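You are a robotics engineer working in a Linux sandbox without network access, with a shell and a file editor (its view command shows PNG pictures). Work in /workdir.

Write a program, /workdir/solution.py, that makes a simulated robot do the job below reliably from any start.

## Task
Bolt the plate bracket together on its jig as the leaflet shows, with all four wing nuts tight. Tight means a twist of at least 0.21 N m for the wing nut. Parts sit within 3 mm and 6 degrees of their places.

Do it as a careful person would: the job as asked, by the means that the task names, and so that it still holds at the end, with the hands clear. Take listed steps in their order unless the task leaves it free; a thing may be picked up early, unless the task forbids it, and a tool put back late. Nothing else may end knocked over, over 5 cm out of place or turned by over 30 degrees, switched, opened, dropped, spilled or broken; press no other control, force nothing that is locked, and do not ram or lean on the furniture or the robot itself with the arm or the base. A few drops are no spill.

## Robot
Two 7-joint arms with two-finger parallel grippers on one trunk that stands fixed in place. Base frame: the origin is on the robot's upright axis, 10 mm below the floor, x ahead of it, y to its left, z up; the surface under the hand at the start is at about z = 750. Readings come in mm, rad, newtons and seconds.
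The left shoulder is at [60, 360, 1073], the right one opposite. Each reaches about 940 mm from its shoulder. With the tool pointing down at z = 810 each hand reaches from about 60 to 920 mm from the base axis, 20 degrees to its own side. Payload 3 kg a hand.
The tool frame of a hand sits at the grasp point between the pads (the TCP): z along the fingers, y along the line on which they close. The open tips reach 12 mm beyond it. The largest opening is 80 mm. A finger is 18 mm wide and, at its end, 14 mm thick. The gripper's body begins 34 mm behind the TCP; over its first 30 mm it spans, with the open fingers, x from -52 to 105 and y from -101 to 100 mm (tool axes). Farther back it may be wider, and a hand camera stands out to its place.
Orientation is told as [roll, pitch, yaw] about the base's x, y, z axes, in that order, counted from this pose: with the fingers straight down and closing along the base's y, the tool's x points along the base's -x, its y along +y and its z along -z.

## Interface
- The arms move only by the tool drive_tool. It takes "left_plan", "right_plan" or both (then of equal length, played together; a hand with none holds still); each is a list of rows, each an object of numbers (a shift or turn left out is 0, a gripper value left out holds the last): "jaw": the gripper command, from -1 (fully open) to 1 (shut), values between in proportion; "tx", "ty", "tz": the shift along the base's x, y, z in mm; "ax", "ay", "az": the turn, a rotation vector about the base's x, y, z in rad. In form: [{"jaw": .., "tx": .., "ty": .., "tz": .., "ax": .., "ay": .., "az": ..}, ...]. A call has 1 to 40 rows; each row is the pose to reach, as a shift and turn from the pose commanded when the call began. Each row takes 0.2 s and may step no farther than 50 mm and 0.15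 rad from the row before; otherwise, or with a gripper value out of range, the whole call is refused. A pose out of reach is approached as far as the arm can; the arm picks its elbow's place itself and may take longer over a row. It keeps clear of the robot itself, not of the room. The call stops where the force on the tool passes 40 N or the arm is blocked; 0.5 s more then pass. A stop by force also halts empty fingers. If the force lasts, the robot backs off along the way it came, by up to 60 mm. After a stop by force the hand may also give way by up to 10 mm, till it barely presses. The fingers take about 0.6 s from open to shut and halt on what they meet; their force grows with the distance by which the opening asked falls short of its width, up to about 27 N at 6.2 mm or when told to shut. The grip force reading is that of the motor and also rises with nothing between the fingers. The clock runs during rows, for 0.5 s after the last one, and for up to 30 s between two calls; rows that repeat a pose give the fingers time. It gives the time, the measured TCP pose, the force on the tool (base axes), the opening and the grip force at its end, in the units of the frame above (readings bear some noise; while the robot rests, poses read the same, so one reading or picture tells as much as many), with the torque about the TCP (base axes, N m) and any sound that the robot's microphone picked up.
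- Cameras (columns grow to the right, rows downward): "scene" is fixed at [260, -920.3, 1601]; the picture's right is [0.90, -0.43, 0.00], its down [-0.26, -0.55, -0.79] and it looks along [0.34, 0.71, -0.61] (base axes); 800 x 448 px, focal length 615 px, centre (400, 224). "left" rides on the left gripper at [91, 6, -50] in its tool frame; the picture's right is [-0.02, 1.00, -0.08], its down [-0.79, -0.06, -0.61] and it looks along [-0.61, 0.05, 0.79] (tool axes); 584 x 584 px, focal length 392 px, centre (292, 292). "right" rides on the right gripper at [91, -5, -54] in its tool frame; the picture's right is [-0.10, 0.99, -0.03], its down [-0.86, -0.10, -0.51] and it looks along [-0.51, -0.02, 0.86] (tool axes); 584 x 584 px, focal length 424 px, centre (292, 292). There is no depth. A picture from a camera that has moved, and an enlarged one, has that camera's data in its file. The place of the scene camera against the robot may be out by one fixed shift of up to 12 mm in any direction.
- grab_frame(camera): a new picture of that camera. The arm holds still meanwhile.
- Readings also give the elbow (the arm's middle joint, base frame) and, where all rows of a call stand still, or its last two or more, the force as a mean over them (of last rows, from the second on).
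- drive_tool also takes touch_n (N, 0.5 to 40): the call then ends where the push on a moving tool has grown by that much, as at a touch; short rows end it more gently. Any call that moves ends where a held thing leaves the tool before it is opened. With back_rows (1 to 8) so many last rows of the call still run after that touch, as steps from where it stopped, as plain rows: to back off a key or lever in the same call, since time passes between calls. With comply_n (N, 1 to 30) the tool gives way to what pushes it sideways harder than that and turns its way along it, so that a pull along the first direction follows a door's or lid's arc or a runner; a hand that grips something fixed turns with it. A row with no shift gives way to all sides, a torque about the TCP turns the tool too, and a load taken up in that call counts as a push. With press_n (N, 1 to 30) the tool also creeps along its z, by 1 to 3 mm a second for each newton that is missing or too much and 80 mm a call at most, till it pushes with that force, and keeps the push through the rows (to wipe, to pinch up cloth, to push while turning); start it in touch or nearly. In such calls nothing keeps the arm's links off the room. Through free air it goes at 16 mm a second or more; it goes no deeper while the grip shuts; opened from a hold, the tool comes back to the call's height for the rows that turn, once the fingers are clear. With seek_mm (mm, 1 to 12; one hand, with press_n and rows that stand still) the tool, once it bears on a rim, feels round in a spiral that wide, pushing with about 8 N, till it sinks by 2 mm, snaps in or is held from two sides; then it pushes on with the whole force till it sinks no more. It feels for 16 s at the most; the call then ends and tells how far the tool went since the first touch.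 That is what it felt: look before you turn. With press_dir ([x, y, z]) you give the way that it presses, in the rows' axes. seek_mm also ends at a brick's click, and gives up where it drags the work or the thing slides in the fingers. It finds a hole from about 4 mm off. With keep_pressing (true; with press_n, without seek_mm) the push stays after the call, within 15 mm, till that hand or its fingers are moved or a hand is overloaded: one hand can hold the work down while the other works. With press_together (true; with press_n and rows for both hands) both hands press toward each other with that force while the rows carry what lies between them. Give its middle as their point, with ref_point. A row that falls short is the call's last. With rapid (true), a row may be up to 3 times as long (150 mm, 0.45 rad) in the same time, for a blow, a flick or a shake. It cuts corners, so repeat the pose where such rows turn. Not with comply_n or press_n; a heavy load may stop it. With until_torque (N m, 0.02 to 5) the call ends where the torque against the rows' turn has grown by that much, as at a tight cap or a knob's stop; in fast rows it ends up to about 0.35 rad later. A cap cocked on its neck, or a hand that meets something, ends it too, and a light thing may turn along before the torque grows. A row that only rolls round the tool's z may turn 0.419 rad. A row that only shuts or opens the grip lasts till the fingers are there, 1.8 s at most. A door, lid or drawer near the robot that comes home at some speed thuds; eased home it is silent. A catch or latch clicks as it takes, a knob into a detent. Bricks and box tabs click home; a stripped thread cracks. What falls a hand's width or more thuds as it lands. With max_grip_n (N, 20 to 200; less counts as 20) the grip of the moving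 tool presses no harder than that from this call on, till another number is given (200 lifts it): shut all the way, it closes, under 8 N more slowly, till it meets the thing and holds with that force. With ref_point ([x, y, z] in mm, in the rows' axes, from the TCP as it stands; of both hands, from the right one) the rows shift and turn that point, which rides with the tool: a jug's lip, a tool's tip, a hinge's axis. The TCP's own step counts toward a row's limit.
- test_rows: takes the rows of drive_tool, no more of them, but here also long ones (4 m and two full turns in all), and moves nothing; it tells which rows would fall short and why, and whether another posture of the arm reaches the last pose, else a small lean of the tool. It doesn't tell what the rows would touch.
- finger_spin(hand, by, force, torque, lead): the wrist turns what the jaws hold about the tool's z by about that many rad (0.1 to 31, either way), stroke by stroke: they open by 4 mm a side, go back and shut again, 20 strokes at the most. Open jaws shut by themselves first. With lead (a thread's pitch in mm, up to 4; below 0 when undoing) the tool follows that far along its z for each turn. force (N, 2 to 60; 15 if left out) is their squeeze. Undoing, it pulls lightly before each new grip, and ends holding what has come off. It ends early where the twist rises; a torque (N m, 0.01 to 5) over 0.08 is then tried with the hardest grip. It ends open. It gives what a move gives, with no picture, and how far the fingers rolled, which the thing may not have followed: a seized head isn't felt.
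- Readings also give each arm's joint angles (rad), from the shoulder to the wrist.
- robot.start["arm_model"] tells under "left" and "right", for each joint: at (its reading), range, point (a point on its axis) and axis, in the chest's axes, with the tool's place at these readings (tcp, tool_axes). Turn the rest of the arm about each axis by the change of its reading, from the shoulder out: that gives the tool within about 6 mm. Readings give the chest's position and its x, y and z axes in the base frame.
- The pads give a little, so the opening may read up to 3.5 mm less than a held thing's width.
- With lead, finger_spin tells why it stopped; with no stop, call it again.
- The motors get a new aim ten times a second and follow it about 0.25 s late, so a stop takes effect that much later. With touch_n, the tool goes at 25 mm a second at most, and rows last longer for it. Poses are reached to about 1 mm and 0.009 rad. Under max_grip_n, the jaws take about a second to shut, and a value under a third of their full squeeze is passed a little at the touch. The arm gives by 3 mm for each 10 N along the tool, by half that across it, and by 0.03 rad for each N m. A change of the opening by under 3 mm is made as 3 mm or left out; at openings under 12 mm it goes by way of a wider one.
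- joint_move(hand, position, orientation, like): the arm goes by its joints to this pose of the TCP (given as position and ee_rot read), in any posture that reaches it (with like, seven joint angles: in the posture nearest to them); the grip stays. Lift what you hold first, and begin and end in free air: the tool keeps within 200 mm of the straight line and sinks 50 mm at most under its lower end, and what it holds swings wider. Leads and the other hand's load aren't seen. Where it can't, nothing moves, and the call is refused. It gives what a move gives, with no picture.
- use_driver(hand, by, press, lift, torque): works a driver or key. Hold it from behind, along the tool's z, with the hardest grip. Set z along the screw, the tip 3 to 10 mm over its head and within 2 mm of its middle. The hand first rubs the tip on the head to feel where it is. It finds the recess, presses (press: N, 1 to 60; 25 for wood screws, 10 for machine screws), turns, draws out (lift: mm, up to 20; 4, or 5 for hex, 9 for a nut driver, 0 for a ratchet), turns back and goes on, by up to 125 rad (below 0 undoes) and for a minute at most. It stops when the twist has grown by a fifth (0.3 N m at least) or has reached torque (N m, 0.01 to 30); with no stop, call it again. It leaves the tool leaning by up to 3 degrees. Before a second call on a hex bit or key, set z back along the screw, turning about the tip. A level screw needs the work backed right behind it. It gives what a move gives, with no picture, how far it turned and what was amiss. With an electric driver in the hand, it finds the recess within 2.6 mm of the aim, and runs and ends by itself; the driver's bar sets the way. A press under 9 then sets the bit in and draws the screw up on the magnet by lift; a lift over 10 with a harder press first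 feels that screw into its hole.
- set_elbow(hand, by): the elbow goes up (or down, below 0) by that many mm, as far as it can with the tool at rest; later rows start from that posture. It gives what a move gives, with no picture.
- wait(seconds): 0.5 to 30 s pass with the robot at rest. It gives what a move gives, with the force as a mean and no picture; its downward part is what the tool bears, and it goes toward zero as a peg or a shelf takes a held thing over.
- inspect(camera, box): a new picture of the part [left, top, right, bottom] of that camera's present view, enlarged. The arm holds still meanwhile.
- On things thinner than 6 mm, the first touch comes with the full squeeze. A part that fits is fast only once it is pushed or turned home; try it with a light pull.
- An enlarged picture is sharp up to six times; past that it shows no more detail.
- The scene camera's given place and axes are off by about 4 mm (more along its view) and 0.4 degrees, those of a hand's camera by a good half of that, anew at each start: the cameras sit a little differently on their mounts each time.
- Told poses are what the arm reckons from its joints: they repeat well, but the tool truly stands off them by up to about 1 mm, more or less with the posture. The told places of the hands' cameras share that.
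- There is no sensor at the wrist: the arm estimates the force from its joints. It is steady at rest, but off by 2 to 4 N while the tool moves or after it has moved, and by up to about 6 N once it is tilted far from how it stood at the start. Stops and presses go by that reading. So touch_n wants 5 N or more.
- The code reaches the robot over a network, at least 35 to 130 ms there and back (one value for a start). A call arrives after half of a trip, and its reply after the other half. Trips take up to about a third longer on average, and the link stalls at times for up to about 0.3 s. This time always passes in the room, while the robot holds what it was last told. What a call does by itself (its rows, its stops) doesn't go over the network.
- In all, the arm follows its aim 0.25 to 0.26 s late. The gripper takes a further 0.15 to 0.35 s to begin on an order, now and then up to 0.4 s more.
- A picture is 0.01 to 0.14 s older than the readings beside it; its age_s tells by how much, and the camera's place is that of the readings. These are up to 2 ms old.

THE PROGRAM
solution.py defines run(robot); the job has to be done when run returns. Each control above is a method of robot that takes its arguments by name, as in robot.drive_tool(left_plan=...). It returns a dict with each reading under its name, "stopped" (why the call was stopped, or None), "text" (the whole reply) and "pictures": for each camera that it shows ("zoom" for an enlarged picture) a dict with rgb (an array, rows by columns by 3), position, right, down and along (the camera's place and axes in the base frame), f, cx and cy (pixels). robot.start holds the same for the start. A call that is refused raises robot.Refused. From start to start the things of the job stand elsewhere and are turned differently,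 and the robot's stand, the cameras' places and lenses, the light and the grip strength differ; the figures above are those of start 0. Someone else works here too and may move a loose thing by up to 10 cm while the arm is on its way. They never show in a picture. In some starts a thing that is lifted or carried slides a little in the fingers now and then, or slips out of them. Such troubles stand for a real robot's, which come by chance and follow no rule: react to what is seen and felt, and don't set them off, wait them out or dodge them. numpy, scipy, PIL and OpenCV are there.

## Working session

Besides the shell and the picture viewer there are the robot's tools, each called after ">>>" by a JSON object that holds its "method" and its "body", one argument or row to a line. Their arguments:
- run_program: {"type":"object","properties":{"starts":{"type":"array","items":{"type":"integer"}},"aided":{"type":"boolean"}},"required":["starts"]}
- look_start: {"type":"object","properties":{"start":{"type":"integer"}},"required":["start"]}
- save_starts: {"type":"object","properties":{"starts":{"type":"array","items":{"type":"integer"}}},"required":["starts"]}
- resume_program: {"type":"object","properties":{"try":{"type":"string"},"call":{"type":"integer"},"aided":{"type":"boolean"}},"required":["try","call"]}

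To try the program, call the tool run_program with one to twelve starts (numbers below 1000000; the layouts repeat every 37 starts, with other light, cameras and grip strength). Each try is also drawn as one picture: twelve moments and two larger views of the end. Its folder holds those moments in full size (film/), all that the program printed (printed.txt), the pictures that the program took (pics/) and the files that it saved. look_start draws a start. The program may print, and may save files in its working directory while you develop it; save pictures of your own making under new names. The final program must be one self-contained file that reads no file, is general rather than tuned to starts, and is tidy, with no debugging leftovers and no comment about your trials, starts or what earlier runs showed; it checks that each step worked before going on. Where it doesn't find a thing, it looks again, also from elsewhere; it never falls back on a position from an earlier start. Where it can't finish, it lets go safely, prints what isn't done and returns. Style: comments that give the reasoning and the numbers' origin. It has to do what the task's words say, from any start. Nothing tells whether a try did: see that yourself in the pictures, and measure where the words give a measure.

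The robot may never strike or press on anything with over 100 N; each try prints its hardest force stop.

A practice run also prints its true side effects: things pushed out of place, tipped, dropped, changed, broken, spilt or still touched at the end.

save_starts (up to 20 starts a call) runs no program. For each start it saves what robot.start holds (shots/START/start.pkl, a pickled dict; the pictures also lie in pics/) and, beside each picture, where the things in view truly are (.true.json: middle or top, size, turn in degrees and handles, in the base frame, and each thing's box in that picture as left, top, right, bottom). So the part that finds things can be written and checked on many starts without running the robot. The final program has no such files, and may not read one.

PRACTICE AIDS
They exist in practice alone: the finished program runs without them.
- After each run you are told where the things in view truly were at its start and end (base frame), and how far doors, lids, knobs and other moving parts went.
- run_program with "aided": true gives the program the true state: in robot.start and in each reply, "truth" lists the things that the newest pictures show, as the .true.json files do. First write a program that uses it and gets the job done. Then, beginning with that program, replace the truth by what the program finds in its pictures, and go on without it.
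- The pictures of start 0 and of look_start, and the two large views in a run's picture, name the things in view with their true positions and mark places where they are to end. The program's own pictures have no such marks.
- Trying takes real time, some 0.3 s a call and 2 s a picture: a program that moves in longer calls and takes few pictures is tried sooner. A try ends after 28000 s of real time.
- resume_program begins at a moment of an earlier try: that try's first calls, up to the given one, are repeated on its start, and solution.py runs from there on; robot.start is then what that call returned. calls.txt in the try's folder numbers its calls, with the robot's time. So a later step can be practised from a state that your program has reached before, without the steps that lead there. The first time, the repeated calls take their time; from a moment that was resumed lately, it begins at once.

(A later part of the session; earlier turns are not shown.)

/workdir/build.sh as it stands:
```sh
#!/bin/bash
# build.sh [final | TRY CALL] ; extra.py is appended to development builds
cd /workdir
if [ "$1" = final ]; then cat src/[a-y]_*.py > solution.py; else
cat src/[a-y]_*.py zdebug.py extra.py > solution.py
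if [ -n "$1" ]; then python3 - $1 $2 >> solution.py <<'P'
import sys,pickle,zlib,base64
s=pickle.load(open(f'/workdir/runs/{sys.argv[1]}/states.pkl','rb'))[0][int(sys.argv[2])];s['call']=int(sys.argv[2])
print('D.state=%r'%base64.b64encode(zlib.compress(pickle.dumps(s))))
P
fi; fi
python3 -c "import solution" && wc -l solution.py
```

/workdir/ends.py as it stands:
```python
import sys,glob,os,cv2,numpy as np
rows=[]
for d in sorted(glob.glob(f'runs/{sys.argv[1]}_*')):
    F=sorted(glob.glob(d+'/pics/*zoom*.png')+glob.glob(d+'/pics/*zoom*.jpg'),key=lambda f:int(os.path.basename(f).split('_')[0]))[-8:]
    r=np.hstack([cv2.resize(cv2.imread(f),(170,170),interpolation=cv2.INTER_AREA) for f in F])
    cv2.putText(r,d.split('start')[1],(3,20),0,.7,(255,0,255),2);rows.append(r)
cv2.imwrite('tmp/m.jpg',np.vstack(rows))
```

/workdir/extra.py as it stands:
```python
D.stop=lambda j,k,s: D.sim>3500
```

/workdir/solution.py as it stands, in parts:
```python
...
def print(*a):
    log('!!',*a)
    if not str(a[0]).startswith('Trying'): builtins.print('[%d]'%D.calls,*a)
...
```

View /workdir/tmp/m.jpg

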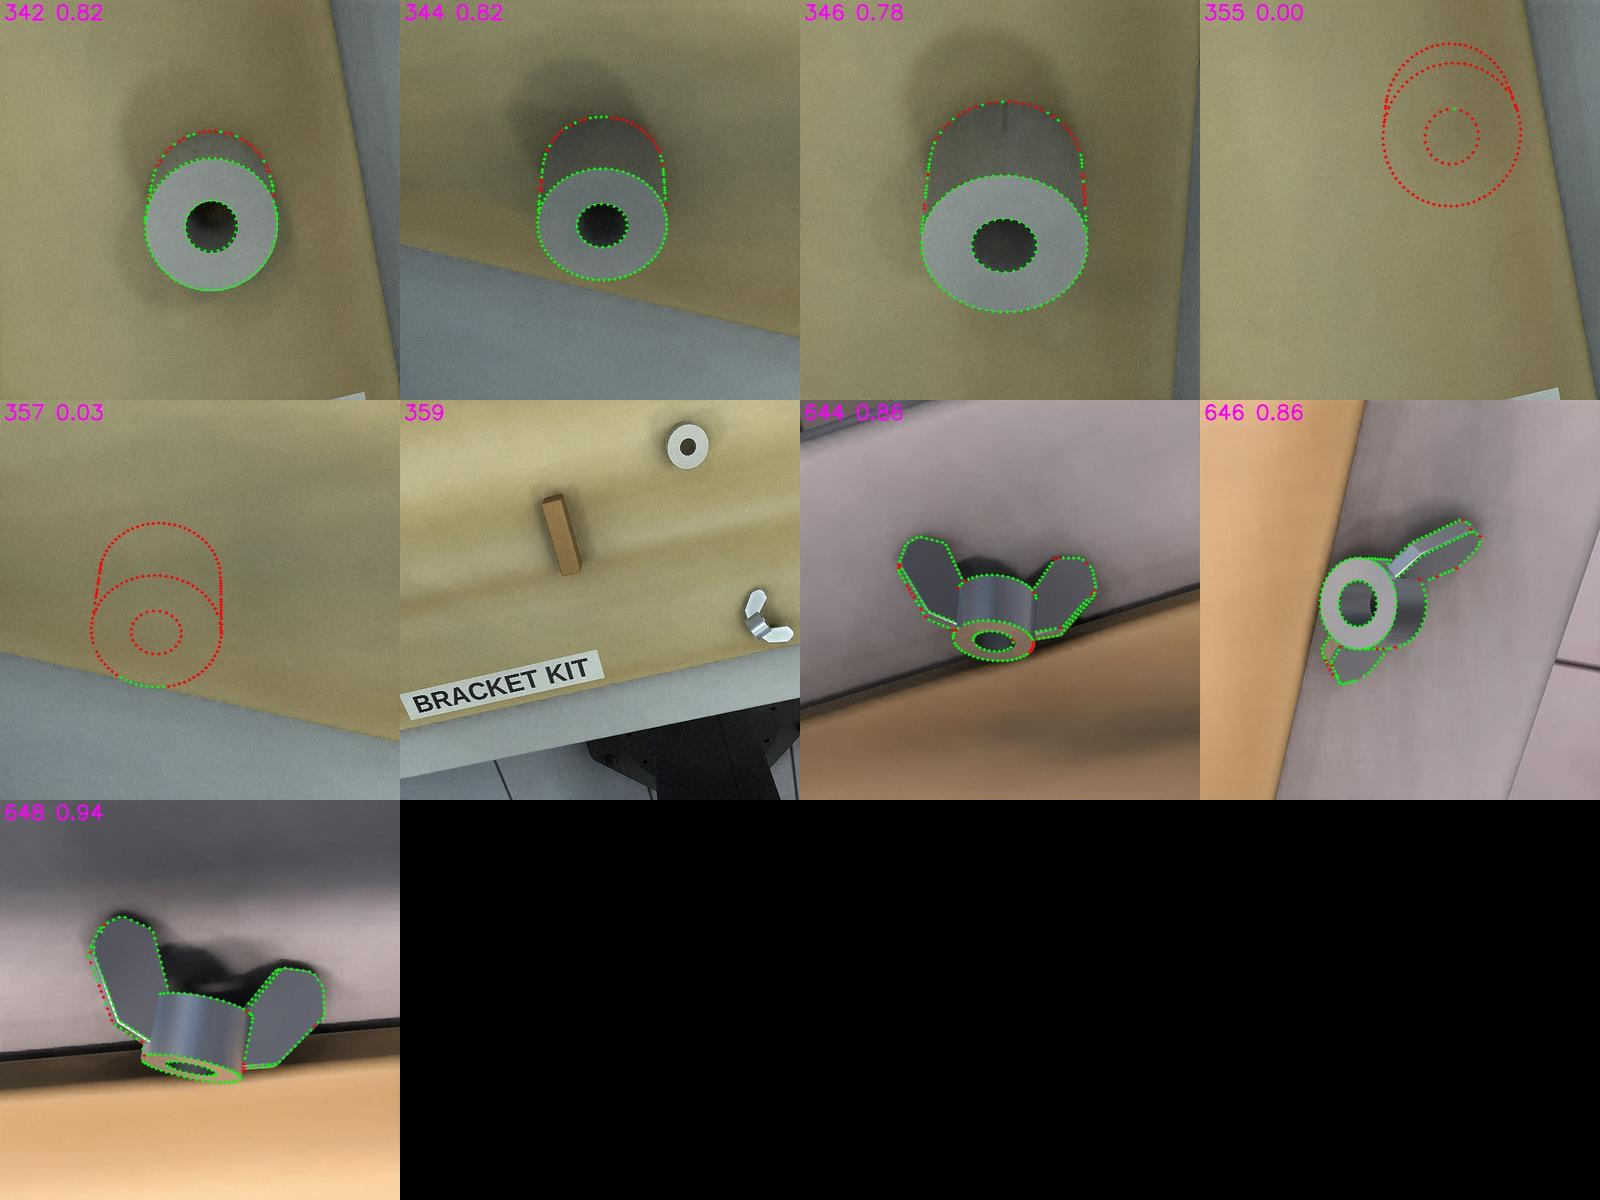

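```bash
cd /workdir && W=230 ./lg 059 299 786 797; ./tr 059 299 790 796; grep -n -A16 "def nudge(self, part" runs/059_start299/solution.py; echo; grep -c "nudge -> [LR]" runs/06*_start*/log.txt | grep -v ":0"
```

```text
786 measure -> left [-61.2 -52.9 0.78] t1.2 y11.3 [0.86]
786 choose washer [90. 48.6]
786 move -> fit washer at [-61.2 -52.9 0.19] t1.2 y11.3 cost 3.8 grip 3.1 L [-62.1 -53.0 12.1 ] lean6 roll-162
790 measure -> left [-61.0 -52.9 0.81] t1.5 y11.2 [0.82]
790 move -> fit washer at [-61.0 -52.9 0.24] t1.5 y11.2 cost 3.8 grip 3.0 L [-62.0 -53. 12.1 ] lean6 roll-162
794 lower -> 1.7 L [-62.0 -53. 12.1 ] lean6 roll-162
795 . {} F [-0.4, -0.8, 3.4] T [-0.05, 0.02, 0.05] w 0.0 at [-62.2 -53.0 15.3 ] ['stops so far: 1, the hardest at 101 N', 'stopped in row 1 (left hand): the force on the tool passed its limit at 101 N (the readings are from after 
796 !! Trying again: the fingers didn't take the washer as planned.
791 1485.5 l at [-62.6 -53.1 92.6] r-162 err [0.5 0.1 -0.7] [-0. 0. -0.1] F [0.7 -0.5 -1.1] 0.02 w 26.1 
793 1486.9 l at [-62.4 -52.7 26.2] r-162 err [0.3 -0.3 -0.1] [-0. 0. -0.2] F [-0.4 0.3 -0.7] 0.07 w 26.1 
794 1488.5 l at [-62.3 -53. 13.8] r-162 err [0.3 -0. -1.7] [-0. 0. -0.1] F [-0.1 0. 2.2] 0.12 w 26.1 
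795 1489.6 l at [-62.2 -53.1 15.3] r-162 err [0.2 0.1 -3.2] [0. -0.1 -0.1] F [-0.4 -0.8 3.4] 0.05 w 0.0 STOP
796 1491.6 l at [-62.4 -53.2 15.3] r-162 err [0.2 0.1 0. ] [-0. 0.1 0. ] F [1.1 -0.1 -0.5] 0.06 w 26.1 
1743:    def nudge(self, part, arm, tool, way, press):
1744-        """Push or drag a part with the shut fingers. Where it ends up is looked for afresh."""
1745-        self.travel(arm, tool, 0)
1746-        if self.lower(arm, tool) > SAG:
1747-            raise Setback(f"the fingers met something on their way to the {part.kind.name}")
1748-        feel = {"press_n": press, "press_dir": [0, 0, -1]} if press else {"touch_n": TOUCH}
1749-        arm.drive([tool] * 3 + [shift(way) @ tool], stride=4, **feel)
1750-        arm.aim = arm.pose
1751-        part.pose = shift((arm.pose - tool)[:3, 3]) @ part.pose
1752-        self.bench.strike(part)
1753-        arm.drive([shift(2 * UP - 3 * unit(way) * (not press)) @ arm.aim], rest=1)
1754-        self.rise(arm)
1755-
1756-    def check_hold(self, arm, also=()):
1757-        """See how the part sits in the fingers. Gives the picture and how far (mm) it has slid."""
1758-        part = arm.load
1759-        if self.lost(arm):

runs/060_start344/log.txt:3
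runs/069_start29/log.txt:1
```

```bash
cd /workdir && grep -n "if bite <" runs/059_start299/solution.py src/g_plan.py; grep -H -A14 "move -> .* washer at \[[^]]* -\?0\.[0-9 ]*\]" runs/06*_start*/log.txt | grep -E "pick ->|didn't take|passed its" | cut -c1-130 | head -20; python3 ends.py 067 >/dev/null; python3 -c "
import cv2;print(cv2.imread('tmp/m.jpg').shape)"
```

```text
runs/059_start299/solution.py:1175:            if bite < 0.7:
src/g_plan.py:115:            if bite < 1.1:  # a shutting finger would ride up on the part
runs/060_start336/log.txt- 360  690.2  pick -> w 16.0 hold [ 0.08 -0.02  9.78] (0.1s)
runs/060_start336/log.txt- 378  720.2  pick -> w 16.0 hold [-0.09 -0.   11.87] (0.2s)
(1530, 1360, 3)
```

View /workdir/tmp/m.jpg

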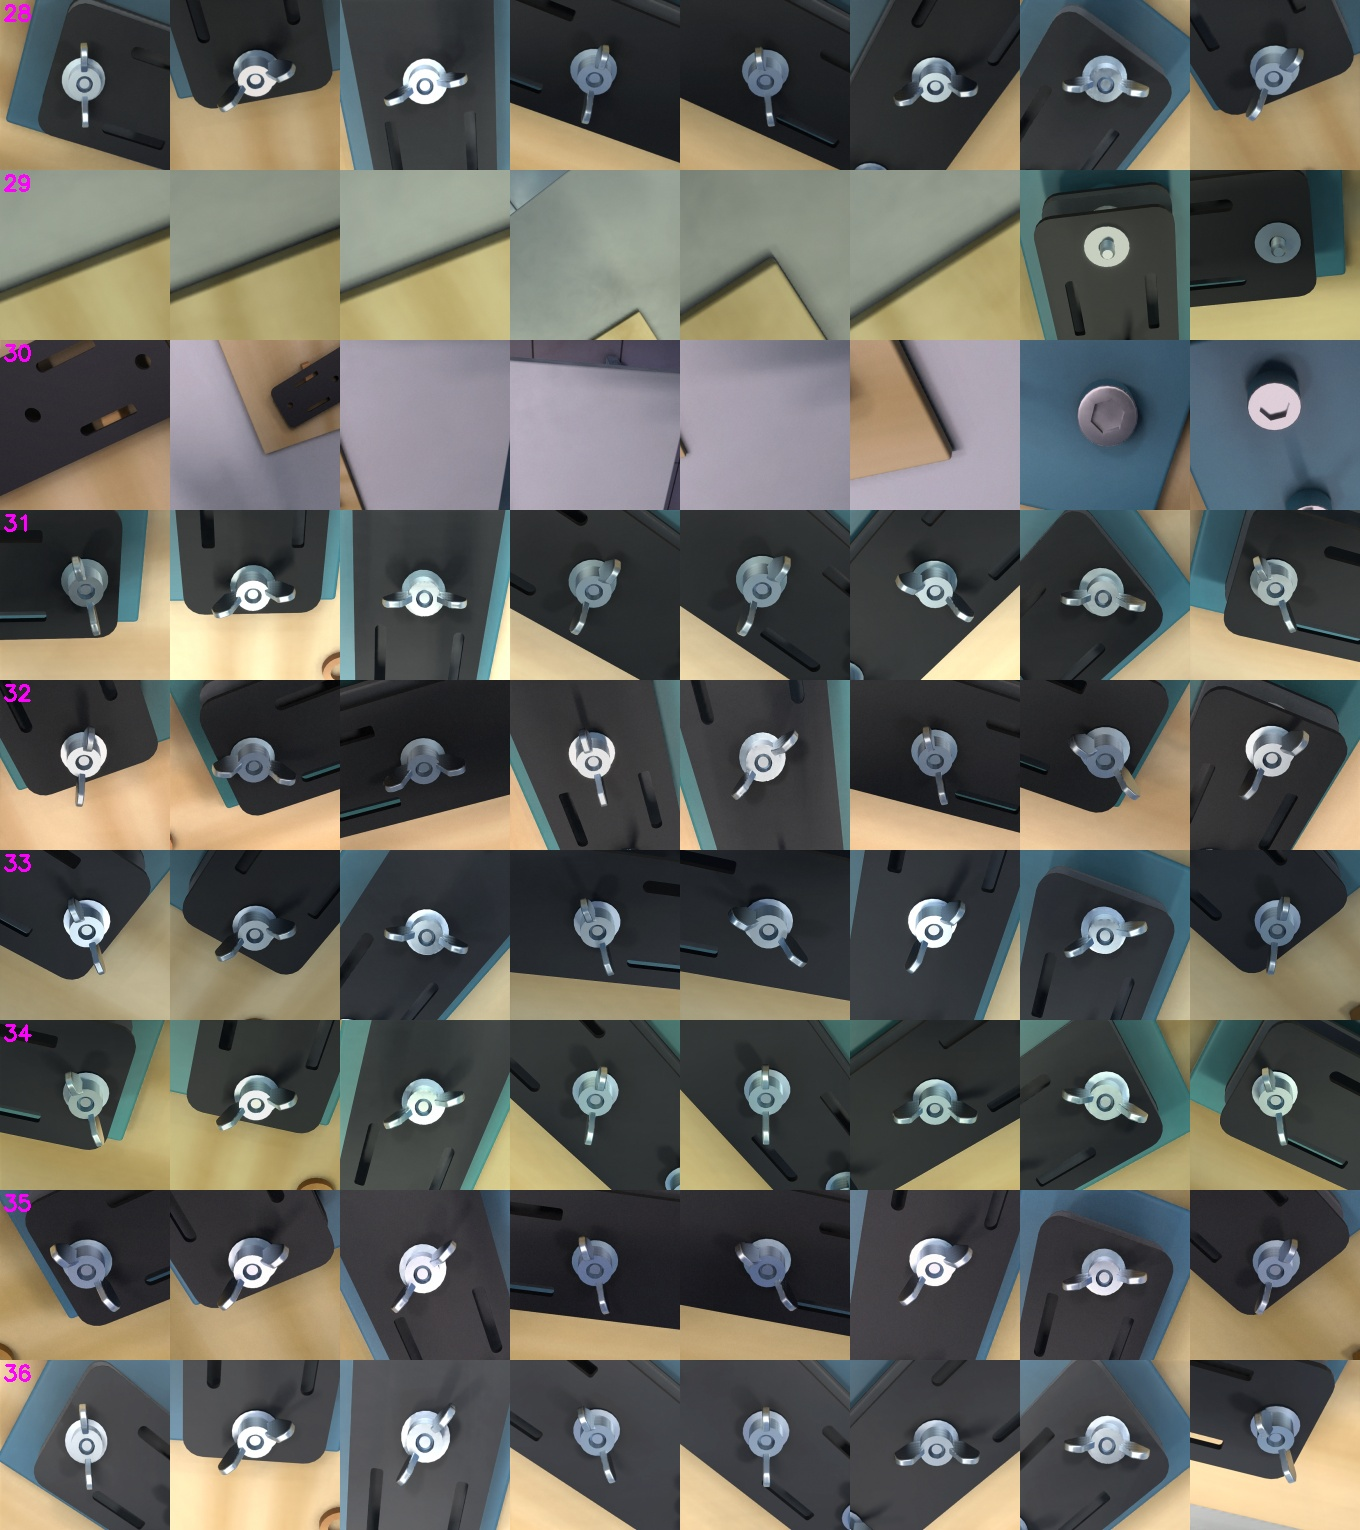

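```bash
cd /workdir && ./build.sh final && cp solution.py tmp/final_070.py && rm -rf tmp/src_070 && cp -r src tmp/src_070 && awk 'length>120' solution.py | wc -l; grep -n -i -E "open\(|pickle|truth|start [0-9]|debug|imwrite" solution.py; python3 -m pyflakes solution.py 2>&1 | head; for n in 518 557 595 637 676 716 757 799 843 881 924 932; do ls -d runs/*_start$n shots/$n 2>/dev/null; done
```

```text
2248 solution.py
0
python3.13: No module named pyflakes
```

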